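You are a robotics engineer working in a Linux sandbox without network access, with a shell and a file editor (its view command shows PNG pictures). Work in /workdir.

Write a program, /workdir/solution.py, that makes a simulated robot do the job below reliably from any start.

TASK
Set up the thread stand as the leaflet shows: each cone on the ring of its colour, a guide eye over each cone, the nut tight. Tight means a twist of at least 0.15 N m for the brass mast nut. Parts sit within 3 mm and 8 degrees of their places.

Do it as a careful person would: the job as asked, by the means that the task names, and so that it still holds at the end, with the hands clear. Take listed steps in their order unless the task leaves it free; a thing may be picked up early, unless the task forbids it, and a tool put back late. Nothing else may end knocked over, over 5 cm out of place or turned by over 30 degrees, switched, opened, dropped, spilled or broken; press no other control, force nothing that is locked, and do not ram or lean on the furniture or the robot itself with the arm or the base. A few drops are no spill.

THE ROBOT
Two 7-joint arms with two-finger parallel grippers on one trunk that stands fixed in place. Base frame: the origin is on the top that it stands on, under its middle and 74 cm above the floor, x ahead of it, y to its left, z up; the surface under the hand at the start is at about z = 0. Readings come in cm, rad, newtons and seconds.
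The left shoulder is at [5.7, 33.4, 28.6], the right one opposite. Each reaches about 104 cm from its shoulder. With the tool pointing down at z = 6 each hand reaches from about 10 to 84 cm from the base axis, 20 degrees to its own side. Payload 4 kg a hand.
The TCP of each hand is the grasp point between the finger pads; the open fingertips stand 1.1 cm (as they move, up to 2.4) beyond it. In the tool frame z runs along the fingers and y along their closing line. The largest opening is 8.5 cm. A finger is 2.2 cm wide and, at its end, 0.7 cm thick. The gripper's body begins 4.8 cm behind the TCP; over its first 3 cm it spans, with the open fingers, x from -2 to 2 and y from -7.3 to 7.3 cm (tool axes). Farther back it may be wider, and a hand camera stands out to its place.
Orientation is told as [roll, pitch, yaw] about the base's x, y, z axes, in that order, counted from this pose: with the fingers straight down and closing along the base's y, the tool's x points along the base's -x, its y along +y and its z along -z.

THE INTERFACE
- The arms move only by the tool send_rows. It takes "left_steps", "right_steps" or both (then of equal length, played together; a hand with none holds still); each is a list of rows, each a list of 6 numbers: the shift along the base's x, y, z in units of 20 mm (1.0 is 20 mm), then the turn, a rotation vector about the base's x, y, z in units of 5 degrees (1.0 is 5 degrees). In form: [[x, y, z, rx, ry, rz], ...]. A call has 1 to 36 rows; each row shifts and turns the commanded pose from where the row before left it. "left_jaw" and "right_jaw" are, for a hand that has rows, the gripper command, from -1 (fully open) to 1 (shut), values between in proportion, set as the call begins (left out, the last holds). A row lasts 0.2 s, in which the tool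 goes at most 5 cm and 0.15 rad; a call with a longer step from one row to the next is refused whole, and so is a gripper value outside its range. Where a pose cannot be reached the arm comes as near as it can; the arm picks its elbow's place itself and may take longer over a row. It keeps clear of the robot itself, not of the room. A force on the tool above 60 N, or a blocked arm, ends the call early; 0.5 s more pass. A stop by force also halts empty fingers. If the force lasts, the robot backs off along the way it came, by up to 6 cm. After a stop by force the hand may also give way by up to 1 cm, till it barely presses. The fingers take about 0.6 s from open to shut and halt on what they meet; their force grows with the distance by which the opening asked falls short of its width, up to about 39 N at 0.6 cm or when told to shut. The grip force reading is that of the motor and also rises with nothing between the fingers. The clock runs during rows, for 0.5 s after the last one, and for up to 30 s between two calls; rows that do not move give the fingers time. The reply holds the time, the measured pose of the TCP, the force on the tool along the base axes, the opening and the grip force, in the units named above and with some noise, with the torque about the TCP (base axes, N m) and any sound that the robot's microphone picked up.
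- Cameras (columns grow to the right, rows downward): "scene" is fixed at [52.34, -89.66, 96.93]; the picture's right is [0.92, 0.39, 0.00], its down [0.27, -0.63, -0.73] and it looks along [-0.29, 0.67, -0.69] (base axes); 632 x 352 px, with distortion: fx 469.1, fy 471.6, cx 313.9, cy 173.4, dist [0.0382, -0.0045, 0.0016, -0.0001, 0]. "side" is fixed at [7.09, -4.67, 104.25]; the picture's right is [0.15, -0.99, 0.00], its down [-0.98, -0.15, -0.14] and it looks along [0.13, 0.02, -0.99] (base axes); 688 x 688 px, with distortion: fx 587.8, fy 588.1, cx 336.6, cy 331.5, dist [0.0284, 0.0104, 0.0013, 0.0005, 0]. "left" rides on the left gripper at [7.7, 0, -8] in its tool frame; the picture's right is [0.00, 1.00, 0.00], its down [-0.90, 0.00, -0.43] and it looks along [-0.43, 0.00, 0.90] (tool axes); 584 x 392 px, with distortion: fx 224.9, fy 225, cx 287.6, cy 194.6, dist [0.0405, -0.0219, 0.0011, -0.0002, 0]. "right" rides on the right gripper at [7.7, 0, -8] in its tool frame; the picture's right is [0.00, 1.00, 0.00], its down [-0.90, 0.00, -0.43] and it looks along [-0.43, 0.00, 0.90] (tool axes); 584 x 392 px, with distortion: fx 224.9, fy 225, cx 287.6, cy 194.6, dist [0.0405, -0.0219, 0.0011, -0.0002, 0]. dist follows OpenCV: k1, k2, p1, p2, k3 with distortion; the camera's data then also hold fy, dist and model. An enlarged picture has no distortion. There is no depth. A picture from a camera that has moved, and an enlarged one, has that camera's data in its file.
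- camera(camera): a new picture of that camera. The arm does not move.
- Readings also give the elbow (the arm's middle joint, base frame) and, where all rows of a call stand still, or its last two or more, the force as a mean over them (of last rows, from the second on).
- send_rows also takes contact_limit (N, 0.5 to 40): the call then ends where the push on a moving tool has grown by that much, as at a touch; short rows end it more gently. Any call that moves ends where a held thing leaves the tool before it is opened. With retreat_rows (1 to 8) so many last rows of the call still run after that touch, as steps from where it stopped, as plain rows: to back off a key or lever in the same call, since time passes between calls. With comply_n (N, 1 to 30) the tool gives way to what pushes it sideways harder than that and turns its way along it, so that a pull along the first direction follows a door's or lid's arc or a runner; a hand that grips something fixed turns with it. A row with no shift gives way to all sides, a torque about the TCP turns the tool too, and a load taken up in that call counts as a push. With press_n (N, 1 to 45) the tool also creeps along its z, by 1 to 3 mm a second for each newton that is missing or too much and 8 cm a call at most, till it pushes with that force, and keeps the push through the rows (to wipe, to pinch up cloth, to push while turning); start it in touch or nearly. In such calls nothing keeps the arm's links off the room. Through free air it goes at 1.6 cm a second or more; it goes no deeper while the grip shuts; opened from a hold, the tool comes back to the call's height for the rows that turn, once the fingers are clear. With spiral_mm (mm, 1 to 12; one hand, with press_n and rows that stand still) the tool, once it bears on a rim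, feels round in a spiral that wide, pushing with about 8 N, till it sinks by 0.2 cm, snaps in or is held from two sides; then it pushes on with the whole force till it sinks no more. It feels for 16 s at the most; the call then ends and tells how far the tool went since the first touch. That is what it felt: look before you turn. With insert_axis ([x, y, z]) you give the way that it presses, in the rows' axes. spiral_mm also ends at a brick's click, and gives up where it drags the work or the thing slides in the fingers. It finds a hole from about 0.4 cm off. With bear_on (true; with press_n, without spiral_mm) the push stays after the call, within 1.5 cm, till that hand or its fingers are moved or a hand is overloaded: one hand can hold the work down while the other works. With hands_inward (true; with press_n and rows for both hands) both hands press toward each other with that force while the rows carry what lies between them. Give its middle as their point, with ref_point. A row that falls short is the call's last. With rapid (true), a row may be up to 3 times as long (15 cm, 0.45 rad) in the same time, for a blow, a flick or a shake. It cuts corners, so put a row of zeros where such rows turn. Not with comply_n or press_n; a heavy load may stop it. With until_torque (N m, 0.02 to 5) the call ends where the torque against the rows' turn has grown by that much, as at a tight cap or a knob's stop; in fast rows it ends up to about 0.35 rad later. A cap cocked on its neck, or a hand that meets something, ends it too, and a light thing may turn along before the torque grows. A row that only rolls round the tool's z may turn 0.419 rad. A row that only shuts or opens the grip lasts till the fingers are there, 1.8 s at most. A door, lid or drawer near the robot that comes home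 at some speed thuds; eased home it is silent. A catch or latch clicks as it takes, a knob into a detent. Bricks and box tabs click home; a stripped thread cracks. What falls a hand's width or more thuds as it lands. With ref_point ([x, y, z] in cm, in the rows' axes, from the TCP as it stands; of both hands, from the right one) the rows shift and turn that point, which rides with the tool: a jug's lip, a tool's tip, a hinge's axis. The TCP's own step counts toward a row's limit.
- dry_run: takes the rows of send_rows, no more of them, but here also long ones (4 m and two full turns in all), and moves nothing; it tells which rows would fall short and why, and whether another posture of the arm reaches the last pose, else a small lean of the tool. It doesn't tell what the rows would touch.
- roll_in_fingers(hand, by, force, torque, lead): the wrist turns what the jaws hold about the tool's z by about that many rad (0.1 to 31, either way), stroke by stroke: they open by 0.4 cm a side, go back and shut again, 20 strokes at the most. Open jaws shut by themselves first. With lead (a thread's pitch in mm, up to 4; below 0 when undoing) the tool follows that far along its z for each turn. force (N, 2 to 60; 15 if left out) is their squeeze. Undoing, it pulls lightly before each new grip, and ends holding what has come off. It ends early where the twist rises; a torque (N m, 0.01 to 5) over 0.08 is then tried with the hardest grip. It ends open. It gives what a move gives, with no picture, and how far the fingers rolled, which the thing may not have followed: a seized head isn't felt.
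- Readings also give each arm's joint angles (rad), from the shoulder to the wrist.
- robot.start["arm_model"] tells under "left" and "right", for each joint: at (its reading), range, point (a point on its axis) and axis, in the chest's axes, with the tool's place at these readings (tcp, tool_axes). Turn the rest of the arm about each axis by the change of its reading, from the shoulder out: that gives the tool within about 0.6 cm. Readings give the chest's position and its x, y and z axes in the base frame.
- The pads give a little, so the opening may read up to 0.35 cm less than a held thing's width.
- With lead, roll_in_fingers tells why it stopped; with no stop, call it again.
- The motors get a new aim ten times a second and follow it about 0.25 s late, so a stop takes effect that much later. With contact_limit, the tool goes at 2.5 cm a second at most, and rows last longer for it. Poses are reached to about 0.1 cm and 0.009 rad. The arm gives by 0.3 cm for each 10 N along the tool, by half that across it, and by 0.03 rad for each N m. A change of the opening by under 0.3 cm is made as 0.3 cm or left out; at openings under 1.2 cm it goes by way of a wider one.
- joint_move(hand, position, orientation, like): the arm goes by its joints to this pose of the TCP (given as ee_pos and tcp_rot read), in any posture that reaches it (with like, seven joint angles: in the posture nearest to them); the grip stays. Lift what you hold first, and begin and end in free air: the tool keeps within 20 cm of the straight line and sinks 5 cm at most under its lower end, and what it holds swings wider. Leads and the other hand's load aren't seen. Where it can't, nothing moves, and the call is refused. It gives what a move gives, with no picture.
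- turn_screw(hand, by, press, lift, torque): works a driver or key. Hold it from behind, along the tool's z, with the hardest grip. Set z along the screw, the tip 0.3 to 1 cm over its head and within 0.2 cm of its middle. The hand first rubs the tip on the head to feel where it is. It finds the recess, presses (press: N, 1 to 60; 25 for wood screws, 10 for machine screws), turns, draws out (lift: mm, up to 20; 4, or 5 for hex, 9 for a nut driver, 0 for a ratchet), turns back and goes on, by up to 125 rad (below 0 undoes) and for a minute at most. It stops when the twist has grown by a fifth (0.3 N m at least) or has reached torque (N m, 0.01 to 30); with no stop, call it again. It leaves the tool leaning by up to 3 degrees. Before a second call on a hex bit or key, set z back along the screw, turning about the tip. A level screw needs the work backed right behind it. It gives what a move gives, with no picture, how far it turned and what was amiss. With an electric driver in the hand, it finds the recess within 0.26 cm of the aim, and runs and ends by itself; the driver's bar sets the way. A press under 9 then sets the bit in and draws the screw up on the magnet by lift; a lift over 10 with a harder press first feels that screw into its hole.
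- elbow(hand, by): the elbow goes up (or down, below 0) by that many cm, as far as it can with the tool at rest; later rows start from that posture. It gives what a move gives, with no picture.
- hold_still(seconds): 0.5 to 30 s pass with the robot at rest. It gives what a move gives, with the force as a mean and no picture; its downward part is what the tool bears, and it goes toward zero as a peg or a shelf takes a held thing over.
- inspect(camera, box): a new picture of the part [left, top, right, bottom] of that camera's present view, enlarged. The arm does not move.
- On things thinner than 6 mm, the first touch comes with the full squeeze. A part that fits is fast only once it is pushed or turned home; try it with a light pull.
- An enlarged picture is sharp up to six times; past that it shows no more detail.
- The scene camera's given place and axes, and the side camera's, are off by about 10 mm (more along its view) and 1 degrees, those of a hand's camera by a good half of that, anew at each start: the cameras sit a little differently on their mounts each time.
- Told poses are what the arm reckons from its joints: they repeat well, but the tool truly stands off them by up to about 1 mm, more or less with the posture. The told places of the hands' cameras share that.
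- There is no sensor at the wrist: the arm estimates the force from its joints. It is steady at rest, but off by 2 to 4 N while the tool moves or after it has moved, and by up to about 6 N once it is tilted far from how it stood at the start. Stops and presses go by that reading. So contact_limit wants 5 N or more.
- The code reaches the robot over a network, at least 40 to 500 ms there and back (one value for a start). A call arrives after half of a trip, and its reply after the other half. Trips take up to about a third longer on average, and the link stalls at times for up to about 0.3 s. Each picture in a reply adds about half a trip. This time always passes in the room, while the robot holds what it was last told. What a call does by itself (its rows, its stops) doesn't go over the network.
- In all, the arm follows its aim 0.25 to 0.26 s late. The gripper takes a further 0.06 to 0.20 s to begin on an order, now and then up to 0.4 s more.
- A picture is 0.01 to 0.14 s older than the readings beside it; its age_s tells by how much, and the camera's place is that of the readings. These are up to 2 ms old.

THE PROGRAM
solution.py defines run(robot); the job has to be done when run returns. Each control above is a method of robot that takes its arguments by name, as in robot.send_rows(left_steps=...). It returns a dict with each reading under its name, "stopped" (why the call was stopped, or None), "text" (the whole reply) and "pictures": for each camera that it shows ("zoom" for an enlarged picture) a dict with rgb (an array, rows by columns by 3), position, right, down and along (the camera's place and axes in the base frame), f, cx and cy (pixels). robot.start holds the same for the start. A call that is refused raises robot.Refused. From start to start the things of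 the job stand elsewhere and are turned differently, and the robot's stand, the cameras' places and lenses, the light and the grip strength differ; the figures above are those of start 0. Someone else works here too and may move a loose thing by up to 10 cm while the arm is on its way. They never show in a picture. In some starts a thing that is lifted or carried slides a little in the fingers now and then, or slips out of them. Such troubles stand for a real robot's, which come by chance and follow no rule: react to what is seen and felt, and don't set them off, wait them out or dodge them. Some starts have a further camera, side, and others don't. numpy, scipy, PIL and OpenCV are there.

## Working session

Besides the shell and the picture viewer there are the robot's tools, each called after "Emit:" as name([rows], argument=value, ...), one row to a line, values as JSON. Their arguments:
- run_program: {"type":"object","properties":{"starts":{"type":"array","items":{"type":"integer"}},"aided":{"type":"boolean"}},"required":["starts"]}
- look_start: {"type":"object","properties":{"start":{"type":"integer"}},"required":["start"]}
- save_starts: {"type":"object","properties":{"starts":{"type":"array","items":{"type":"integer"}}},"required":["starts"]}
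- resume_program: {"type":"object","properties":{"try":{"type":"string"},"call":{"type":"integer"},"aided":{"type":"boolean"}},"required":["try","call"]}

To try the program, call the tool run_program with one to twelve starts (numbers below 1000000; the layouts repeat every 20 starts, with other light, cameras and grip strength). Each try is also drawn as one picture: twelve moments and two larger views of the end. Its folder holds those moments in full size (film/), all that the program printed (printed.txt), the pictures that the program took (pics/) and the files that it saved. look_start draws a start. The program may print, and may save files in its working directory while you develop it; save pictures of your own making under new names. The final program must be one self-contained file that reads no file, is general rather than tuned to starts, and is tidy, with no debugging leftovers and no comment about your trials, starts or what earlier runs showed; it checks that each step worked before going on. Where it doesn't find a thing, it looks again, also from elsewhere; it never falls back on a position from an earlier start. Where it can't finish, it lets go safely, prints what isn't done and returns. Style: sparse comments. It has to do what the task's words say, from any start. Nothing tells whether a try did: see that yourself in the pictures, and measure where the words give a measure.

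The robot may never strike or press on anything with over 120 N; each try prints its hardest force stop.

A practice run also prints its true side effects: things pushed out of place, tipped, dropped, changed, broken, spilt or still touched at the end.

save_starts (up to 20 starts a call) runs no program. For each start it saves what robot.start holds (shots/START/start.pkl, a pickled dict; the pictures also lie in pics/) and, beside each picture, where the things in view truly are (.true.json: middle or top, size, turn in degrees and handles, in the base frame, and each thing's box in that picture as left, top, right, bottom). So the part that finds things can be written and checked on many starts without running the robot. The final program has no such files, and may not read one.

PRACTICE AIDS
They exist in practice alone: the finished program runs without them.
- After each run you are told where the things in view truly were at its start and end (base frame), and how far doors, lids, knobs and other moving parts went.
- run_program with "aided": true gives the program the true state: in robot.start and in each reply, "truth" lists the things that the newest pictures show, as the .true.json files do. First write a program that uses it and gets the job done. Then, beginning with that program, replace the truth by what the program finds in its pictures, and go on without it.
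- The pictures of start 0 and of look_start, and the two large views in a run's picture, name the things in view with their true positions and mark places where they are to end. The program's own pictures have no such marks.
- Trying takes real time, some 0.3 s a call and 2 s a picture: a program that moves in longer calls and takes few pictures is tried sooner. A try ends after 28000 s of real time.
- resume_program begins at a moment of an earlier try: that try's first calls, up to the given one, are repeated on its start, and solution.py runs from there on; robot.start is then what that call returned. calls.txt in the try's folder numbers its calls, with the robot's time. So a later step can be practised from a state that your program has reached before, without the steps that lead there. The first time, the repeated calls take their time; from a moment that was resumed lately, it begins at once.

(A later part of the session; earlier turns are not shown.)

```bash
cd /workdir; ls; ls dev dev/src runs; wc -l dev/src/*; cat dev/build.py
```

```text
dev
pics
runs
shots
solution.py
start0
dev:
build.py
collect.py
data.py
dims.py
exlib.py
m1.py
m2.py
m3.py
m4.py
mont.py
show.py
src
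t_find.py
t_fit.py
vis0.py

dev/src:
a_head.py
b_view.py
c_parts.py
d_find.py
d_fit.py
e_room.py
f_arm.py
g_scene.py
h_job.py
y_dbg.py

runs:
002_start2
003_start0
004_start0
005_start0
006_start25
006_start26
006_start39
007_start104
007_start127
007_start152
007_start173
007_start194
007_start40
007_start61
007_start83
008_start0
009_start0
010_start0
011_start0
012_start0
   62 dev/src/a_head.py
   54 dev/src/b_view.py
   97 dev/src/c_parts.py
  229 dev/src/d_find.py
  128 dev/src/d_fit.py
   60 dev/src/e_room.py
  224 dev/src/f_arm.py
  156 dev/src/g_scene.py
  377 dev/src/h_job.py
   70 dev/src/y_dbg.py
 1457 total
import glob,os,re,sys
final='final' in sys.argv
fs=sorted(glob.glob('/workdir/dev/src/*.py'))
code=''.join(open(f).read() for f in fs if not (final and os.path.basename(f).startswith(('y_','z_'))))
if final:
    code=''.join(l for l in code.splitlines(True) if not re.match(r'\s*(dbg|FEAT|SHOW|PEEK|DROP|STATE)\(',l)).replace('SPY(robot)','robot').replace('RESTORE(job) or ','')
if 'resume' in sys.argv:
    import base64
    f=glob.glob('/workdir/runs/%s*/state%s.pkl'%tuple(sys.argv[2:4]))[0]
    code=code.replace('_SAVED = None','_SAVED = %r'%base64.b64encode(open(f,'rb').read())).replace('start["pictures"][name]\n        self.mount','start["pictures"].get(name)\n        self.mount')
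compile(code,'solution.py','exec')
open('/workdir/solution.py','w').write(code); print(len(code.splitlines()),'lines')
```

```bash
cd /workdir; cat dev/src/a_head.py dev/src/b_view.py dev/src/c_parts.py
```

```text
"""Set up the thread stand: washers, holders, cones, mast, guide and nut, in the leaflet's order.

Lengths are in cm, angles in rad. A hand's pose is (x, y, z, yaw, lean), lean being a turn about the closing line.
"""
from dataclasses import dataclass
from itertools import product

import cv2
import numpy as np
from scipy.optimize import least_squares
from scipy.spatial.transform import Rotation

HANDS = {"left": 1, "right": -1}
UP = np.array([0.0, 0.0, 1.0])
FINGERS_DOWN = np.diag([-1.0, 1.0, -1.0])
HAND_CAMERA = np.array([7.7, 0.0, -8.0])
THIRD = 2 * np.pi / 3
SIXTH = np.pi / 3

RING_COLOURS = ("blue", "red", "yellow")
DISC_TOP, DISC_RADIUS = 1.4, 9.4
RING_RADII = (2.2, 3.485)
PIN_CIRCLE, PIN_TOP = 5.4, 5.4
SOCKET_TOP, SOCKET_FLOOR, SOCKET_FLATS = 4.0, 1.4, 1.226
MAST_LENGTH, MAST_SHOULDER, MAST_FLATS, MAST_FOOT_IN_BLOCK = 18.65, 16.0, 1.2, 0.8
LEAFLET_WIDTH, LEAFLET_RUN, LEAFLET_HEIGHT, LEAFLET_DEPTH = 42.0, 14.2, 26.5, 19.3


class Trouble(Exception):
    """A step did not work."""


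def heading(angle):
    return np.stack([np.cos(angle), np.sin(angle), np.zeros_like(angle, dtype=float)], -1)


def wrap(angle, period=2 * np.pi):
    return (angle + period / 2) % period - period / 2


def apart(a, b):
    return float(np.hypot(a[0] - b[0], a[1] - b[1]))


def turn_matrix(vector):
    return Rotation.from_rotvec(vector).as_matrix()


def turn_between(start, end):
    return Rotation.from_matrix(end @ start.T).as_rotvec()


def tool_axes(pose):
    pose = np.asarray(pose, float)
    return Rotation.from_euler("yz", pose[..., [4, 3]]).as_matrix() @ FINGERS_DOWN


def finger_reach(opening):
    """How far the fingertips stand beyond the TCP."""
    return np.sqrt(5.68**2 - (opening / 2 - 0.55) ** 2) - 3.22


# Pictures


class View:
    """A picture and its camera; `mount` corrects the told place and axes in the camera's own frame."""

    def __init__(self, picture, mount=None):
        self.rgb = cv2.GaussianBlur(np.asarray(picture["rgb"], np.float32), (0, 0), 0.7)
        self.size = np.array(self.rgb.shape[1::-1])
        self.focal = np.array([picture["f"], picture.get("fy", picture["f"])])
        self.middle = np.array([picture["cx"], picture["cy"]])
        self.lens = np.array(picture.get("dist", np.zeros(5)), float)
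        self.told_place = np.array(picture["position"], float)
        axes = np.column_stack([picture["right"], picture["down"], picture["along"]])
        self.told_axes = Rotation.from_matrix(axes).as_matrix()
        self.remount(np.zeros(6) if mount is None else mount)

    def remount(self, mount):
        self.place = self.told_place + self.told_axes @ mount[:3]
        self.axes = self.told_axes @ turn_matrix(mount[3:])
        return self

    def project(self, points):
        local = (np.asarray(points, float) - self.place) @ self.axes
        flat = local[..., :2] / np.maximum(local[..., 2:], 1e-3)
        if self.lens.any():
            k1, k2, p1, p2 = self.lens[:4]
            a, b = flat[..., 0], flat[..., 1]
            r2 = np.minimum(a * a + b * b, 3.0)
            gain = 1 + k1 * r2 + k2 * r2 * r2
            flat = np.stack([a * gain + 2 * p1 * a * b + p2 * (r2 + 2 * a * a),
                             b * gain + p1 * (r2 + 2 * b * b) + 2 * p2 * a * b], -1)
        return flat * self.focal + self.middle

    def on_level(self, pixels, z):
        flat = (np.asarray(pixels, float) - self.middle) / self.focal
        rays = np.concatenate([flat, np.ones(flat.shape[:-1] + (1,))], -1) @ self.axes.T
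        return self.place + rays * (self.place[2] - z) / np.maximum(-rays[..., 2:], 0.05)

    def inside(self, pixels, border=1):
        return ((pixels >= border) & (pixels <= self.size - 1 - border)).all(-1)

    def sample(self, pixels, image=None):
        """Image values at the pixels; NaN outside the picture."""
        image = self.rgb if image is None else image
        flat = np.clip(pixels, -9, 9999).astype(np.float32).reshape(-1, 2)
        padded = np.resize(flat, (len(flat) // 512 + 1, 512, 2))
        values = cv2.remap(image, padded, None, cv2.INTER_LINEAR, borderValue=(np.nan,) * 4)
        return values.reshape((-1,) + image.shape[2:])[:len(flat)].reshape(pixels.shape[:-1] + image.shape[2:])

    def pixels_per_cm(self, point):
        return self.focal[0] / max((point - self.place) @ self.axes[:, 2], 1.0)


# The parts
#
# An outline has a row for each edge point: place, tangent, outward normal, facing and shade. Facing 1 shows only
# from the side that it faces, -1 only from behind. Shade 1 is lighter inside, -1 darker. 0 is either.


def circle(centre, radius, count=16):
    return np.asarray(centre, float) + radius * heading(np.arange(count) * 2 * np.pi / count)


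def rim(radius, z, facing=0, shade=0, centre=(0, 0, 0), count=40):
    normals = circle([0, 0, 0], 1, count)
    return np.c_[centre + radius * normals + z * UP, np.cross(UP, normals), normals, [[facing, shade]] * count]


def ridge(start, end, normal, facing=0, shade=0, count=6):
    along = np.subtract(end, start) / np.linalg.norm(np.subtract(end, start))
    return np.c_[np.linspace(start, end, count + 2)[1:-1], [[*along, *normal, facing, shade]] * count]


def polygon(sides, flats, z, facing=0, shade=0, count=6):
    corners = circle(z * UP, flats / 2 / np.cos(np.pi / sides), sides)
    return np.vstack([ridge(corners[k - 1], corners[k], heading((2 * k - 1) * np.pi / sides), facing, shade, count)
                      for k in range(sides)])


PINS = circle([0, 0, 0], PIN_CIRCLE, 3)
OUTLINES = {
    "washer": [rim(2.695, 0.71, -1, -1, count=60), rim(2.7, 0.1, 1, -1, count=60), rim(0.473, 0.81, count=20)],
    "holder": [rim(0.441, 3.4, 0, -1), rim(1.355, 3.4), rim(1.856, 0.02, 1)],
    "cone": [rim(1.038, 10, 0, -1), rim(1.258, 10, -1, 1), rim(1.318, 8.9, 1), rim(2.1, 8.69, 1), rim(2.828, 0.88, 1)],
    "guide": [rim(1.3, 1.515, -1, -1), polygon(6, 0.95, 1.6, count=3),
              *(rim(0.46, 0.53, 0, 1, pin, 20) for pin in PINS), *(rim(0.227, 0.59, 0, -1, pin, 12) for pin in PINS)],
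    "nut": [rim(0.322, 1.45, 0, -1, count=30), rim(1.2, 1.45, count=50)],
    "block": [polygon(4, 6.45, 0.75, -1, count=12), polygon(4, 6.45, 0.05, 1, count=12), rim(1.9, 3.55, 1, count=30)],
    "mast": [polygon(6, MAST_FLATS, MAST_SHOULDER), rim(0.2, MAST_LENGTH, count=16)],
    "base": [*(rim(radius, DISC_TOP, 0, shade, pin, 48) for pin in PINS for radius, shade in zip(RING_RADII, (1, -1))),
             rim(9.405, 1.1, -1, 1, count=90), polygon(6, SOCKET_FLATS, SOCKET_TOP, 0, -1, 4)],
    "held mast": [rim(0.2, MAST_LENGTH, count=24), polygon(6, MAST_FLATS, 0.2, 1, count=10),
                  *(ridge([-0.346, 0.6 * side, 0.3], [-0.346, 0.6 * side, 12], [-0.5, 0.866 * side, 0], count=20)
                    for side in (-1, 1))],
}
OUTLINES = {name: np.vstack(rows) for name, rows in OUTLINES.items()}


@dataclass
class Kind:
    """`posts` are the (radius, top) that fill it, `period` its turn symmetry (0 if round); it is gripped with the
    fingertips at height `tips`, where it is `width` wide, by asking for an opening `squeeze` less than that."""
    posts: list
    period: float = 0.0
    tips: float = 0.0
    width: float = 0.0
    squeeze: float = 1.0

    @property
    def height(self):
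        return self.posts[-1][1]

    @property
    def radius(self):
        return self.posts[0][0]


KINDS = {
    "washer": Kind([(2.7, 0.8)], 0, 0.18, 5.4, 0.55),
    "holder": Kind([(1.85, 1.7), (1.6, 3.4)], 0, 1.2, 3.55),
    "cone": Kind([(2.85, 4.5), (2.5, 9), (1.3, 10)], 0, 6.0, 4.8),
    "mast": Kind([(0.75, MAST_LENGTH)], SIXTH, 13.6, MAST_FLATS),
    "guide": Kind([(6.2, 0.6), (1.3, 1.6)], THIRD, 0.7, 2.6),
    "nut": Kind([(1.3, 1.45)], 0, 0.35, 2.6),
    "block": Kind([(4.6, 0.8), (1.9, 3.6)], np.pi / 2),
    "base": Kind([(DISC_RADIUS, DISC_TOP), (1.45, SOCKET_TOP)], THIRD),
}


@dataclass(eq=False)
class Thing:
    """A thing standing upright with the middle of its foot at `place`."""
    kind: str
    place: np.ndarray
    yaw: float = 0.0
    colour: str = ""
    score: float = 0.0

    @property
    def axes(self):
        return turn_matrix(self.yaw * UP)

    def posts(self):
        x, y, z = self.place
        posts = [(x, y, radius, z if z > PIN_TOP else 0, z + top) for radius, top in KINDS[self.kind].posts]
        if self.kind == "base":
            posts += [(*pin[:2], 0.4, 0, PIN_TOP) for pin in self.place + PINS @ self.axes.T]
        return posts
```

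```bash
cd /workdir; cat dev/src/d_find.py dev/src/d_fit.py
```

```text
# Finding things from afar


def log_colours(view, points):
    return np.log(view.sample(view.project(points)) + 6)


def typical(values):
    values = values.reshape(-1, values.shape[-1])
    values = values[~np.isnan(values).any(1)]
    return np.median(values, 0) if len(values) else np.full(values.shape[1], np.nan)


def colour_name(tint):
    """The name of a log colour taken relative to a grey."""
    red, green, blue = tint
    if red - green > 0.6 and red - blue > 0.5:
        return "red"
    if min(red, green) - blue > 0.4:
        return "yellow"
    if blue - red > 0.25 and blue - green > 0.2:
        return "blue"
    if green - red > 0.2 and green - blue > 0.15:
        return "green"
    return ""


class Level:
    """A view redrawn from above on the level plane at height z, in log colours."""

    def __init__(self, view, z, cell=0.125):
        corners = view.on_level(np.array([[0, 0], [1, 0], [0, 1], [1, 1]]) * view.size, z)[:, :2]
        span = 1.7 * (view.place[2] - z)
        self.low = np.maximum(corners.min(0), view.place[:2] - span)
        high = np.maximum(np.minimum(corners.max(0), view.place[:2] + span), self.low + 1)
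        self.z, self.cell = z, cell
        x, y = (np.arange(a, b, cell) for a, b in zip(self.low, high))
        self.colours = log_colours(view, np.stack(np.broadcast_arrays(x[:, None], y[None, :], z), -1))
        self.light = self.colours.mean(2)

    def around(self, image, radius, count):
        pad = int(radius / self.cell) + 2
        wide = np.pad(image, pad, constant_values=np.nan)
        rows, columns = image.shape
        steps = np.round(circle([0, 0, 0], radius / self.cell, count)[:, :2]).astype(int) + pad
        return np.stack([wide[i:i + rows, j:j + columns] for i, j in steps])

    def peaks(self, contrasts, spare, least, most=12):
        """Places where all but `spare` of the contrasts exceed `least`, with their scores."""
        contrasts = np.sort(np.nan_to_num(contrasts, nan=-0.1), axis=0)
        score = cv2.GaussianBlur(contrasts[spare:spare + 3].mean(0), (0, 0), 1.0)
        width = int(2.0 / self.cell) | 1
        tops = np.argwhere((score == cv2.dilate(score, np.ones((width, width)))) & (contrasts[spare] > least))
        tops = sorted(tops, key=lambda top: -score[tuple(top)])[:most]
        return [(np.r_[self.low + top * self.cell, self.z], float(score[tuple(top)])) for top in tops]


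def ground_colour(view, place, radius):
    return typical(log_colours(view, circle([place[0], place[1], 0], radius, 24)))


def on_foot(top, kind):
    return top - KINDS[kind].height * UP


def find_washers(view):
    level = Level(view, 0.5, 0.2)
    contrasts = level.around(level.light, 3.3, 16) - level.around(level.light, 2.1, 16)
    for place, score in level.peaks(contrasts, 3, 0.12):
        face = log_colours(view, np.vstack([circle(place, radius) for radius in (1.1, 1.6, 2.1)]))
        tint = typical(face) - ground_colour(view, place, 3.6)
        uneven = np.nanmedian(np.abs(face - typical(face)))
        FEAT("washer", place, score, tint.mean(), np.ptp(tint), tint[0] - tint[2], uneven)
        if -1.3 < tint.mean() < -0.25 and np.ptp(tint) < 0.3 and uneven < 0.12:
            yield Thing("washer", place * [1, 1, 0], score=score)


def find_bored(view, kind, face_radius):
    """Places where a plain top face surrounds a dark bore, with the face's colour relative to the table."""
    level = Level(view, KINDS[kind].height)
    bore = cv2.GaussianBlur(level.light, (0, 0), 1.0)
    for place, score in level.peaks(level.around(level.light, face_radius, 12) - bore, 0, 0.2):
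        face = log_colours(view, np.vstack([circle(place, face_radius * share) for share in (0.85, 1.15)]))
        if np.isnan(face).any():
            continue
        rim = log_colours(view, circle(place, 2.2 * face_radius + 0.3)).mean(1)
        drop = np.nanquantile(typical(face).mean() - np.r_[rim, typical(face).mean()], 0.75)
        yield place, score, typical(face) - ground_colour(view, place, 4.5), float(face.std(0).max()), drop


def find_holders(view):
    for place, score, tint, uneven, drop in find_bored(view, "holder", 0.9):
        FEAT("holder", place, score, tint.mean(), tint[0] - tint[2], tint[1] - tint[2], uneven, drop)
        if score > 0.7 and tint.mean() > 0.15 and 0 < tint[0] - tint[2] < 0.65 and uneven < 0.14 and drop > 0.2:
            yield Thing("holder", on_foot(place, "holder"), score=score)


def find_nuts(view):
    for place, score, tint, uneven, drop in find_bored(view, "nut", 0.75):
        outside = typical(log_colours(view, circle(place, 2.3))) - ground_colour(view, place, 4.5)
        FEAT("nut", place, score, tint.mean(), tint[0] - tint[2], tint[1] - tint[2], uneven, outside[0] - outside[2])
        if tint[0] - tint[2] > 0.7 and tint[1] - tint[2] > 0.5 and uneven < 0.25 and outside[0] - outside[2] < 0.3:
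            yield Thing("nut", on_foot(place, "nut"), score=score)


def cone_colour(view, top):
    """The commonest colour of the thread under a cone's white tube, and its share."""
    white = typical(log_colours(view, circle(top, 1.14)))
    names = [colour_name(tint) for tint in log_colours(view, circle(top - UP, 1.8, 24)) - white]
    colour = max(("green", *RING_COLOURS), key=names.count)
    return colour, names.count(colour) / len(names)


def find_cones(view):
    level = Level(view, KINDS["cone"].height, 0.08)
    pale = level.colours.min(2)
    contrasts = level.around(pale, 1.14, 16) - np.maximum(level.around(pale, 0.75, 16), level.around(pale, 0.3, 16))
    for place, score in level.peaks(contrasts, 2, 0.2):
        colour, share = cone_colour(view, place)
        FEAT("cone", place, score, share)
        if score > 0.35 and share > 0.35:
            yield Thing("cone", on_foot(place, "cone"), colour=colour, score=score)


def find_guides(view):
    level = Level(view, 1.1)
    contrasts = level.around(level.light, 2.0, 16) - level.around(level.light, 0.7, 16)
    yaws = np.radians(np.arange(0, 120, 2.0))
    along = heading(yaws[:, None, None] + THIRD * np.arange(3)[:, None])
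    across = np.cross(UP, along)
    for place, _ in level.peaks(contrasts, 7, 0.2):
        best = (0, None, None)
        for dx, dy in product(np.arange(-0.4, 0.5, 0.2), repeat=2):
            hub = np.array([place[0] + dx, place[1] + dy, 0.45])
            arms = hub + along * np.array([2.6, 3.4, 4.2])[:, None]
            light = [log_colours(view, points).mean(-1) for points in
                     (arms, arms + 0.8 * across, arms - 0.8 * across, hub + PIN_CIRCLE * along + 0.33 * across,
                      hub + PIN_CIRCLE * along - 0.33 * across)]
            dark = np.nan_to_num(np.minimum(light[1], light[2]) - light[0]).mean(2)
            eyes = np.nan_to_num(np.minimum(light[3], light[4]) - light[0][..., 2:])[..., 0]
            scores = np.sort(np.minimum(dark, 0.6) + np.minimum(eyes, 1.5) / 2, axis=1) @ [0.2, 0.6, 0.2]
            scores = np.where(np.median(dark, axis=1) > 0.15, scores, 0)
            best = max(best, (scores.max(), hub, yaws[scores.argmax()]), key=lambda entry: entry[0])
        FEAT("guide", place, best[0])
        if best[0] > 0.55:
            yield Thing("guide", best[1] * [1, 1, 0], best[2], score=best[0])


def find_blocks(view):
    level = Level(view, 0.8, 0.25)
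    warm = level.colours[..., 0] - level.colours[..., 2]
    contrasts = level.around(warm, 2.7, 16) - level.around(warm, 5.2, 16)
    sides = heading(np.radians(np.arange(0, 90, 3.0))[:, None, None] + np.arange(4)[:, None] * np.pi / 2)
    rim = np.array([-2.75, -1.4, 0, 1.4, 2.75])[:, None] * np.cross(UP, sides)
    for place, _ in level.peaks(contrasts, 5, 0.35):
        best = (0, None)
        for dx, dy in product(np.arange(-0.9, 1.0, 0.3), repeat=2):
            middle = place + [dx, dy, 0]
            inner, outer = (log_colours(view, middle + rim + sides * reach) @ [1, 0, -1] for reach in (2.8, 3.8))
            score = np.sort(np.nan_to_num(inner - outer).reshape(len(sides), -1), axis=1)[:, 4:9].mean(1).max()
            best = max(best, (score, middle), key=lambda entry: entry[0])
        if best[1] is None:
            continue
        tint = typical(log_colours(view, circle(best[1], 2.6))) - ground_colour(view, best[1], 5.5)
        FEAT("block", place, best[0], tint[0] - tint[2], tint[0] - tint[1])
        if best[0] > 0.55 and 0.1 < tint[0] - tint[1] < 0.7:
            yield Thing("block", best[1] * [1, 1, 0], score=best[0])


def ring_colour(view, centre):
    white = typical(log_colours(view, circle(centre, 3.8)))
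    return colour_name(typical(log_colours(view, circle(centre, 3.1))) - white)


def find_bases(view):
    """A pale disc with three rings; its yaw points to one of the pins."""
    level = Level(view, DISC_TOP, 0.25)
    pale = level.colours.min(2)
    yaws = np.radians(np.arange(0, 120, 3.0))
    pins = PIN_CIRCLE * heading(yaws[:, None, None] + THIRD * np.arange(3)[:, None])
    for place, _ in level.peaks(level.around(pale, 9.0, 24) - level.around(pale, 10.2, 24), 10, 0.15, 4):
        outside, inside = (log_colours(view, pins + circle(place, radius)).min(-1) for radius in (3.85, 3.0))
        scores = np.clip(np.nan_to_num(outside - inside), -0.4, 0.4).mean((1, 2))
        FEAT("base", place, scores.max())
        if scores.max() > 0.15:
            yield Thing("base", place * [1, 1, 0], yaws[scores.argmax()], score=scores.max())


FINDERS = {"washer": find_washers, "holder": find_holders, "cone": find_cones, "guide": find_guides,
           "nut": find_nuts, "block": find_blocks, "base": find_bases}


def leaflet_scores(views, guesses):
    """How well a pale board stands out along its outline, for each guess (x, y, yaw) of its lower edge."""
    half, shares = LEAFLET_WIDTH / 2, np.linspace(0.08, 0.92, 6)
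    length = np.hypot(LEAFLET_RUN, LEAFLET_HEIGHT)
    slope = np.array([LEAFLET_RUN, 0, LEAFLET_HEIGHT]) / length
    sideways = np.array([0, 1.0, 0])
    edges = [(slope * height + sideways * half * (2 * share - 1), slope * way)
             for height, way in ((0, -1), (length, 1)) for share in shares]
    edges += [(slope * length * share + sideways * half * way, sideways * way) for way in (-1, 1) for share in shares]
    spots, outward = np.array(edges).transpose(1, 0, 2)
    local = np.stack([spots - 1.2 * outward, spots + 1.6 * outward])
    local[..., 2] = np.maximum(local[..., 2], 0)
    along = heading(guesses[:, 2])[:, None, None]
    points = (np.c_[guesses[:, :2], np.zeros(len(guesses))][:, None, None] + local[..., :1] * along
              + local[..., 1:2] * np.cross(UP, along) + local[..., 2:] * UP)
    total = np.zeros(len(guesses))
    for view in views:
        pale = view.sample(view.project(points), np.log(view.rgb.min(2) + 6))
        contrast = np.clip(np.nan_to_num(pale[:, 0] - pale[:, 1]), -0.4, 0.4)
        facing = np.einsum("nj,nj->n", view.place - points[:, 0, 0], slope[0] * UP - slope[2] * along[:, 0, 0]) > 3
        total += contrast.mean(1) * facing
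    return total / 0.4


def find_leaflet(views, near):
    """The middle of the lower edge and the yaw of the leaflet that faces a point."""
    yaws, depths, offsets = np.meshgrid(np.radians(np.arange(-100, 101, 4)), np.arange(12, 46, 1.5), np.arange(-30, 31, 2))
    yaws, depths, offsets = yaws.ravel(), depths.ravel()[:, None], offsets.ravel()[:, None]
    guesses = np.c_[(near + depths * heading(yaws) + offsets * heading(yaws + np.pi / 2))[:, :2], yaws]
    for shrink in (1, 0.5, 0.25):
        scores = leaflet_scores(views, guesses)
        nudges = np.array(list(product((-1, 0, 1), repeat=3))) * [1, 1, 0.04] * shrink
        guesses = (guesses[np.argsort(-scores)[:30], None] + nudges).reshape(-1, 3)
    scores = leaflet_scores(views, guesses)
    return tuple(guesses[scores.argmax()]), scores.max()


# Fitting outlines

FINEST_STEP = 0.1


@dataclass
class Frame:
    """Where an outline lies; `match` is the share of its visible edge points that the pictures bear out."""
    place: np.ndarray
    axes: np.ndarray
    match: float = 0.0

    @property
    def yaw(self):
        return float(np.arctan2(self.axes[1, 0], self.axes[0, 0]))

    def moved(self, twists, pivot=0.0):
        """Shifted and turned, in its own axes, about the point at height `pivot`."""
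        axes = self.axes @ turn_matrix(twists[..., 3:])
        return Frame(self.place + (twists[..., :3] + pivot * UP) @ self.axes.T - pivot * axes[..., 2], axes)

    def points(self, local):
        return self.place[..., None, :] + local @ np.swapaxes(self.axes, -1, -2)


def visible_rows(view, outline, frame, cover):
    points, normals = frame.points(outline[:, :3]), outline[:, 6:9] @ frame.axes.T
    rays = view.place - points
    lengths = np.linalg.norm(rays, axis=1, keepdims=True)
    level = rays - np.outer(rays @ frame.axes[:, 2], frame.axes[:, 2])
    facing = np.sum(normals * level, 1) / np.maximum(np.linalg.norm(level, axis=1), 1e-6)
    shows = ((outline[:, 9] == 0) | (outline[:, 9] * facing > 0.05)) & view.inside(view.project(points), 4)
    steps = np.linspace(0, 1, 48)[:, None, None] ** 1.5 * (lengths - 4.3) + 0.3
    return outline[shows & (cover.gap(points + steps * rays / lengths).min(0) > 0)]


def outline_contrast(view, rows, frames, width):
    inside, outside = (log_colours(view, frames.points(rows[:, :3] + way * width * rows[:, 6:9])) for way in (-1, 1))
    change = np.nan_to_num(inside - outside)
    contrast = np.where(rows[:, 10] == 0, np.abs(change).max(-1), (change * rows[:, 10:11]).max(-1))
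    return np.minimum(contrast, 0.5).mean(1)


def search_outline(views, visible, frame, span, pivot):
    """The frame within `span` (three shifts, three turns) at which the outline has the most contrast."""
    offsets = np.vstack(visible)[:, :3] - pivot * UP
    levers = np.r_[1, 1, 1, [np.linalg.norm(np.cross(axis, offsets), axis=1).max() for axis in np.eye(3)]]
    step = FINEST_STEP
    while np.prod(2 * np.ceil(span * levers / step) + 1) > 4000:
        step *= 1.25
    counts = np.ceil(span * levers / step)
    guesses = np.array(list(product(*(np.arange(-count, count + 1) for count in counts)))) * step / levers
    nudges = np.array(list(product(*((-1, 0, 1) if count else (0,) for count in counts)))) / levers
    while True:
        frames = frame.moved(guesses, pivot)
        scores = sum(outline_contrast(view, rows[::len(rows) // 120 + 1], frames, 0.8 * step)
                     for view, rows in zip(views, visible) if len(rows))
        if step < 0.7 * FINEST_STEP:
            return frame.moved(guesses[scores.argmax()], pivot)
        step /= 2
        guesses = (guesses[np.argsort(-scores)[:8], None] + nudges * step).reshape(-1, 6)


def find_edges(view, rows, frame, window):
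    """For each row the strongest edge within `window` pixels: of the clear ones the points, pixels and normals."""
    pixels, ahead, outward = (view.project(frame.points(rows[:, :3] + 0.01 * way)) for way in (0, rows[:, 3:6], rows[:, 6:9]))
    normals = (ahead - pixels)[:, ::-1] * [1, -1]
    normals *= (np.sign(np.sum(normals * (outward - pixels), 1)) / np.linalg.norm(normals, axis=1))[:, None]
    along = normals[:, ::-1] * [1, -1]
    offsets = np.arange(-window - 1.5, window + 1.6, 0.5)
    line = pixels[:, None] + offsets[:, None] * normals[:, None]
    colours = np.mean([view.sample(line + shift * along[:, None]) for shift in (-1.5, 0, 1.5)], axis=0)
    change = np.nan_to_num(colours[:, :-4] - colours[:, 4:])
    strength = np.linalg.norm(change, axis=2) * ((change.max(2) + change.min(2)) * rows[:, 10:11] >= 0)
    peak = (strength[:, 1:-1] >= strength[:, :-2]) & (strength[:, 1:-1] > strength[:, 2:])
    best = (peak * strength[:, 1:-1] / (1 + (offsets[3:-3] / window) ** 2)).argmax(1)
    every = np.arange(len(rows))
    before, top, after = (strength[every, best + k] for k in range(3))
    found = offsets[best + 3] + 0.25 * np.clip((before - after) / np.minimum(before - 2 * top + after, -1e-6), -1, 1)
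    clear = peak[every, best] & (top > 2.5 + 0.04 * np.nan_to_num(colours[every, best + 3]).mean(1))
    return rows[clear, :3], (pixels + found[:, None] * normals)[clear], normals[clear]


def edge_misses(views, edges, frame):
    return np.concatenate([np.sum((view.project(frame.points(points)) - pixels) * normals, 1)
                           for view, (points, pixels, normals) in zip(views, edges)])


def soften(misses, softness):
    """Residuals in which stray edges count little, and many edge points as a few dozen."""
    return np.sign(misses) * np.sqrt(np.log1p((misses / softness) ** 2) * 40 / max(len(misses), 40))


def refine_outline(views, visible, frame, freedom, pivot):
    basis = np.diag(freedom)[freedom > 0]
    sharpness = np.mean([view.pixels_per_cm(frame.place + pivot * UP) for view in views])
    shares = np.zeros(len(basis))
    for reach in (0.1, 0.05, 0.025, 0):
        window = np.ceil(max(reach * sharpness, 3))
        edges = [find_edges(view, rows, frame.moved(shares @ basis, pivot), window) for view, rows in zip(views, visible)]
        shares = least_squares(lambda trial: np.r_[soften(edge_misses(views, edges, frame.moved(trial @ basis, pivot)), window / 4), trial],
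                               shares, max_nfev=15).x
    fitted = frame.moved(shares @ basis, pivot)
    close = np.abs(edge_misses(views, edges, fitted)) < 0.8 + 0.012 * sharpness
    fitted.match = close.sum() / sum(len(rows) for rows in visible)
    SHOW(views, visible, fitted, edges)
    return fitted


def fit_mount(views, edges, frame):
    """The base's frame and the camera's mount that agree best with edges found in several views, and the miss in pixels."""
    def misses(values):
        return edge_misses([view.remount(values[3:]) for view in views], edges, frame.moved(values[:3] @ np.eye(6)[[0, 1, 5]]))

    values = least_squares(lambda trial: np.r_[misses(trial), trial[3:] / ([1.0] * 3 + [0.015] * 3)], np.zeros(9), loss="soft_l1").x
    return frame.moved(values[:3] @ np.eye(6)[[0, 1, 5]]), values[3:], float(np.median(np.abs(misses(values))))


def fit_outline(views, outline, frame, span, freedom, cover, pivot=0.0):
    """Search within `span`, then fit to the edges; `freedom` tells how far each shift and turn is likely to go."""
    for stage, limits in ((search_outline, span), (refine_outline, freedom)):
        visible = [visible_rows(view, outline, frame, cover) for view in views]
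        if len(visible[0]) < 16:
            return Frame(frame.place, frame.axes)
        frame = stage(views, visible, frame, np.array(limits, float), pivot)
    return frame
```

```bash
cd /workdir; cat dev/src/e_room.py dev/src/f_arm.py
```

```text
# Clearances

ROBOT_POSTS = [(0, 0, 5.6, 0, 7), (3, 0, 3.8, 7, 17), (-2, 0, 4.2, 7, 17), (-7, 0, 4.5, 7, 17), (0, 0, 2.6, 0, 120),
               (6, 33, 5.0, 0, 20), (6, 33, 7.0, 21, 35), (6, -33, 5.0, 0, 20), (6, -33, 7.0, 21, 35)]


def hand_balls(opening):
    """Balls (x, y, z, radius) in the tool frame that fill the hand and wrist."""
    half, tip = opening / 2, finger_reach(opening)
    balls = [(0, 0, -7, 2.2), (0, 0, -11.5, 4.2), (0, 0, -16, 4.2), (0, 0, -21, 4.5), (0, 0, -26, 4.8),
             (0, 0, -31, 6), (5.5, 0, -15, 2.4)]
    for side in (-1, 1):
        balls += [(0, 2.5 * side, -7, 2.2), (-4.2, side, -9.6, 1.6), (-4.2, side, -11, 1.6),
                  (6.8, 1.1 * side, -9.8, 1.9), (9.0, 1.1 * side, -8.8, 1.9), (5.5, 2.8 * side, -15, 2.4),
                  (0, (half + 0.75) * side, tip - 3.1, 1.2)]
        for x in (-1, 1):
            balls += [(0.75 * x, (half + 0.35) * side, tip - 0.35, 0.38), (0.4 * x, (half + 0.7) * side, tip - 1.6, 0.8),
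                      (0.6 * x, (half + 1.85) * side, tip - 5.1, 1.3), (0.7 * x, 5.3 * side, -7, 1.5)]
    return np.array(balls)


@dataclass
class Obstacles:
    """Upright posts (x, y, radius, foot, top), balls (x, y, z, radius) and leaflets (x, y, yaw) backed by a wall."""
    posts: list
    balls: list
    leaflets: list

    def wall_gap(self, points):
        gaps = [LEAFLET_DEPTH - (points - [x, y, 0]) @ heading(yaw) for x, y, yaw in self.leaflets[:1]]
        return gaps[0] if gaps else np.full(points.shape[:-1], 99.0)

    def gap(self, points):
        x, y, z = np.moveaxis(points, -1, 0)
        gap = self.wall_gap(points) - 1.5
        for px, py, radius, foot, top in self.posts:
            out, over = np.hypot(x - px, y - py) - radius, np.maximum(z - top, foot - z if foot else -99)
            gap = np.minimum(gap, np.where((out > 0) & (over > 0), np.hypot(out, over), np.maximum(out, over)))
        for ball in self.balls:
            gap = np.minimum(gap, np.linalg.norm(points - ball[:3], axis=-1) - ball[3])
        for px, py, yaw in self.leaflets:
            offset = points - [px, py, 0]
            depth, across = offset @ heading(yaw), np.abs(offset @ heading(yaw + np.pi / 2))
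            face = (z * LEAFLET_RUN - depth * LEAFLET_HEIGHT) / np.hypot(LEAFLET_RUN, LEAFLET_HEIGHT)
            gap = np.minimum(gap, np.maximum.reduce([face, across - LEAFLET_WIDTH / 2, z - LEAFLET_HEIGHT]) - 1.0)
        return gap

    def clearance(self, poses, opening, load=()):
        """For each pose, the least gap of the hand and its load (balls about the TCP, upright) to anything."""
        poses, balls = np.atleast_2d(poses), hand_balls(opening)
        points = poses[:, None, :3] + np.einsum("nij,kj->nki", tool_axes(poses), balls[:, :3])
        gaps = self.gap(points) - balls[:, 3]
        bulky = balls[:, 3] > 1.4
        gaps[:, bulky] = np.minimum(gaps[:, bulky], points[:, bulky, 2] - balls[bulky, 3])
        if len(load):
            load = np.array(load)
            gaps = np.hstack([gaps, self.gap(poses[:, None, :3] + load[:, :3]) - load[:, 3]])
        return gaps.min(1)


# Motion

WRIST_BACK = 31.0
WRIST_SPAN = (25.0, 71.5)
TWIST_RANGE = np.radians([8, 318])


class Rig:
    """The robot with its newest readings."""

    def __init__(self, robot):
        self.robot = robot
        self.readings = robot.start

    def call(self, control, **arguments):
        try:
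            reply = getattr(self.robot, control)(**arguments)
        except self.robot.Refused as refusal:
            raise Trouble(f"{control} was refused: {refusal}") from refusal
        if "left_ee_pos" in reply:
            self.readings = reply
        return reply


class Arm:
    def __init__(self, rig, name):
        self.rig, self.name, self.side = rig, name, HANDS[name]
        start = rig.robot.start
        self.shoulder = np.add(start["chest position"], start["arm_model"][name]["point"][1])
        self.lens = start["pictures"][name]
        self.mount = np.zeros(6)
        self.calibrated = False
        self.aim, self.aim_axes = self.place, self.axes

    def read(self, what):
        return np.array(self.rig.readings[f"{self.name}_{what}"], float)

    @property
    def place(self):
        return self.read("ee_pos")

    @property
    def axes(self):
        return Rotation.from_euler("xyz", self.read("tcp_rot")).as_matrix() @ FINGERS_DOWN

    @property
    def opening(self):
        return float(self.read("opening"))

    @property
    def pose(self):
        """The commanded pose."""
        yaw = np.arctan2(-self.aim_axes[0, 1], self.aim_axes[1, 1])
        lean = np.arctan2(-self.aim_axes[:, 2] @ heading(yaw), -self.aim_axes[2, 2])
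        return np.r_[self.aim, yaw, lean]

    def balls(self):
        """Balls that fill the arm as it stands."""
        elbow, wrist = self.read("elbow"), self.place - WRIST_BACK * self.axes[:, 2]
        links = np.vstack([np.linspace(self.shoulder, elbow, 6)[1:], np.linspace(elbow, wrist, 5)[1:]])
        hand = np.linspace(wrist, self.place - 6 * self.axes[:, 2], 4)
        return [np.r_[point, 7.0] for point in links] + [np.r_[point, 10.0] for point in hand]

    def to_polar(self, poses):
        """(radius, bearing, z, twist, lean) about the shoulder; the last joint bounds the twist."""
        poses = np.asarray(poses, float)
        dx, dy = poses[..., 0] - self.shoulder[0], poses[..., 1] - self.shoulder[1]
        bearing = np.arctan2(dy, dx)
        twist = (self.side * (poses[..., 3] - bearing) + 0.3) % (2 * np.pi) - 0.3
        return np.stack([np.hypot(dx, dy), bearing, poses[..., 2], twist, poses[..., 4]], -1)

    def from_polar(self, polar):
        radius, bearing, z, twist, lean = np.moveaxis(np.asarray(polar, float), -1, 0)
        return np.stack([self.shoulder[0] + radius * np.cos(bearing), self.shoulder[1] + radius * np.sin(bearing),
                         z, bearing + self.side * twist, lean], -1)

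    def reach_margin(self, poses):
        poses = np.atleast_2d(poses)
        span = np.linalg.norm(poses[:, :3] - WRIST_BACK * tool_axes(poses)[:, :, 2] - self.shoulder, axis=1)
        return np.minimum(span - WRIST_SPAN[0], WRIST_SPAN[1] - span)

    def can_take(self, poses):
        twist = self.to_polar(np.atleast_2d(poses))[:, 3]
        return (self.reach_margin(poses) > 0) & (twist >= TWIST_RANGE[0]) & (twist <= TWIST_RANGE[1])

    def trace(self, corners):
        """Poses a row apart along a line through polar corners."""
        poses = []
        for start, end in zip(corners, corners[1:]):
            fine = self.from_polar(np.linspace(start, end, 9))
            shift = np.linalg.norm(np.diff(fine[:, :3], axis=0), axis=1).max() * 8
            turn = np.hypot(*(fine[-1, 3:] - fine[0, 3:]))
            if shift > 0.02 or turn > 0.002:
                poses.append(self.from_polar(np.linspace(start, end, int(max(shift / 3.5, turn / 0.135)) + 2)[1:]))
        return np.vstack(poses) if poses else self.from_polar(corners[-1:])

    def routes(self, goal, obstacles, opening, load, floor):
        """Ways to the goal that rise, swing round the shoulder and come down: clear and short ones first."""
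        start, end = self.to_polar(self.pose), self.to_polar(goal)
        expected = np.pi - 0.3 - self.read("joint angles")[6]
        start[3] = expected + wrap(start[3] - expected)
        wanted = min(3.0, *(obstacles.clearance([self.pose, goal], opening, load) - 0.2))
        ranked = []
        for rise, radius, timing, slope in product((0, 4, 9, 16, 24), (None, 30, 24, 19, 38), (0.5, 0, 1), (0, 1)):
            if slope and abs(start[2] - end[2]) < 5:
                continue
            first, last = start.copy(), end.copy()
            first[2], last[2] = np.maximum([start[2], end[2]] if slope else [max(start[2], end[2])] * 2, floor) + rise
            out, back = first.copy(), last.copy()
            if radius:
                out[0] = back[0] = radius
            if timing == 0.5:
                middle = [out, back]
            else:
                turned = (out if timing == 0 else back).copy()
                turned[3:] = (back if timing == 0 else out)[3:]
                middle = [out, turned, back]
            path = self.trace([start, first, *middle, last, end])
            gap = obstacles.clearance(path, opening, load).min()
            short = min(self.reach_margin(path).min() - min(0, *self.reach_margin([self.pose, goal])), 0)
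            cost = len(path) + 60 * max(wanted - gap, 0) - 40 * short + 10 * slope
            if gap > min(wanted, 0.3):
                ranked.append((cost, len(ranked), path))
                if len(ranked) == 1 and cost == len(path):
                    yield ranked.pop()[2]
        yield from (path for _, _, path in sorted(ranked)[:5])

    def rows(self, poses, start=None):
        places = np.vstack([self.aim if start is None else start[:3], np.asarray(poses)[:, :3]])
        axes = [self.aim_axes if start is None else tool_axes(start), *tool_axes(poses)]
        turns = np.degrees([turn_between(a, b) for a, b in zip(axes, axes[1:])])
        return np.hstack([np.diff(places, axis=0) / 2, turns / 5]).tolist()

    def falls_short(self, poses):
        picks = np.unique(np.linspace(0, len(poses) - 1, 36).round().astype(int))
        reply = self.rig.call("dry_run", **{f"{self.name}_steps": self.rows(poses[picks])})
        dbg("    dry", self.name, reply["text"][:230]) if "fall short" in reply["text"] else None
        return "fall short" in reply["text"]

    def follow(self, poses, opening=None, **options):
        """Send the hand through the poses; False if it was stopped or fell short."""
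        poses = np.atleast_2d(poses)
        if opening is not None:
            options[f"{self.name}_jaw"] = float(np.clip(1 - opening / 4.25, -1, 1))
        for first in range(0, len(poses), 36):
            leg, origin = poses[first:first + 36], self.aim
            reply = self.rig.call("send_rows", **{f"{self.name}_steps": self.rows(leg)}, **options)
            self.aim, self.aim_axes = leg[-1, :3].copy(), tool_axes(leg[-1])
            miss, twist = self.place - self.aim, turn_between(self.aim_axes, self.axes)
            dbg("    move", self.name, leg[-1], "miss", miss, twist * 1000, "F", self.read("contact_force"), "o", self.opening, (reply["stopped"] or "")[:200], reply.get("sound", ""))
            if reply["stopped"] or np.linalg.norm(miss) > 0.6 or np.linalg.norm(twist) > 0.04:
                self.resync(origin if "contact_limit" in options else None)
                return False
            self.aim = self.aim + 0.2 * miss
            self.aim_axes = turn_matrix(0.2 * twist) @ self.aim_axes
        return True

    def resync(self, origin=None):
        """After a stop the commanded pose is where the tool got to, on the line from `origin` if it kept to one."""
        place = self.place
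        if origin is not None and np.linalg.norm(self.aim - origin) > 0.01:
            along = (self.aim - origin) / np.linalg.norm(self.aim - origin)
            on_line = origin + along * ((place - origin) @ along)
            if np.linalg.norm(on_line - place) < 0.3 and np.linalg.norm(turn_between(self.aim_axes, self.axes)) < 0.02:
                self.aim = on_line
                return
        self.aim, self.aim_axes = place, self.axes

    def line(self, goal, step=2.5):
        start = self.pose
        change = np.array(goal, float) - start
        change[3] = wrap(change[3])
        count = int(max(np.linalg.norm(change[:3]) / step, np.hypot(*change[3:]) / 0.12)) + 1
        return start + np.linspace(0, 1, count + 1)[1:, None] * change

    def slide(self, goal, step=2.5, **options):
        return self.follow(self.line(goal, step), **options)

    def shift_to(self, z, step=2.5, **options):
        goal = self.pose
        goal[2] = z
        return self.slide(goal, step, **options)

    def set_jaws(self, opening):
        rows = 3 + int(abs(opening - self.opening) / 2.5)
        self.follow([self.pose] * rows, opening)

    def travel(self, goal, obstacles, load=(), floor=0.0, then=None, opening=None):
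        """Go to the goal by a clear route from which the poses `then` are in reach as well."""
        width = max(self.opening, opening or 0)
        refused = 0
        for path in self.routes(np.asarray(goal, float), obstacles, width, load, floor):
            if not self.falls_short(path if then is None else np.vstack([path, then])):
                return self.follow(path, opening)
            refused += 1
            if refused == 3:
                break
        return False

    def camera_pose(self, camera, yaw, lean=0.0):
        """The pose that puts the hand's camera at a point."""
        pose = np.array([0, 0, 0, yaw, lean], float)
        pose[:3] = camera - tool_axes(pose) @ HAND_CAMERA
        return pose

    def picture(self, box=None):
        if box is None:
            return View(self.rig.call("camera", camera=self.name)["pictures"][self.name], self.mount)
        return View(self.rig.call("inspect", camera=self.name, box=[int(v) for v in box])["pictures"]["zoom"], self.mount)

    def look_at(self, points, margin):
        """An enlarged picture of the points with `margin` cm around them."""
        told = np.column_stack([[0, 1, 0], [-0.9026, 0, -0.4305], [-0.4305, 0, 0.9026]])
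        right, down, along = (self.axes @ told).T
        view = View(dict(self.lens, position=self.place + self.axes @ HAND_CAMERA, right=right, down=down, along=along),
                    self.mount)
        points = np.atleast_2d(points)
        pixels, pad = view.project(points), margin * view.pixels_per_cm(points.mean(0))
        low, high = pixels.min(0) - pad, pixels.max(0) + pad
        half = view.size / 2 * np.clip(((high - low) / view.size).max(), 1 / 6, 1)
        middle = np.clip((low + high) / 2, half, view.size - half)
        return self.picture([*np.ceil(middle - half), *np.floor(middle + half)])
```

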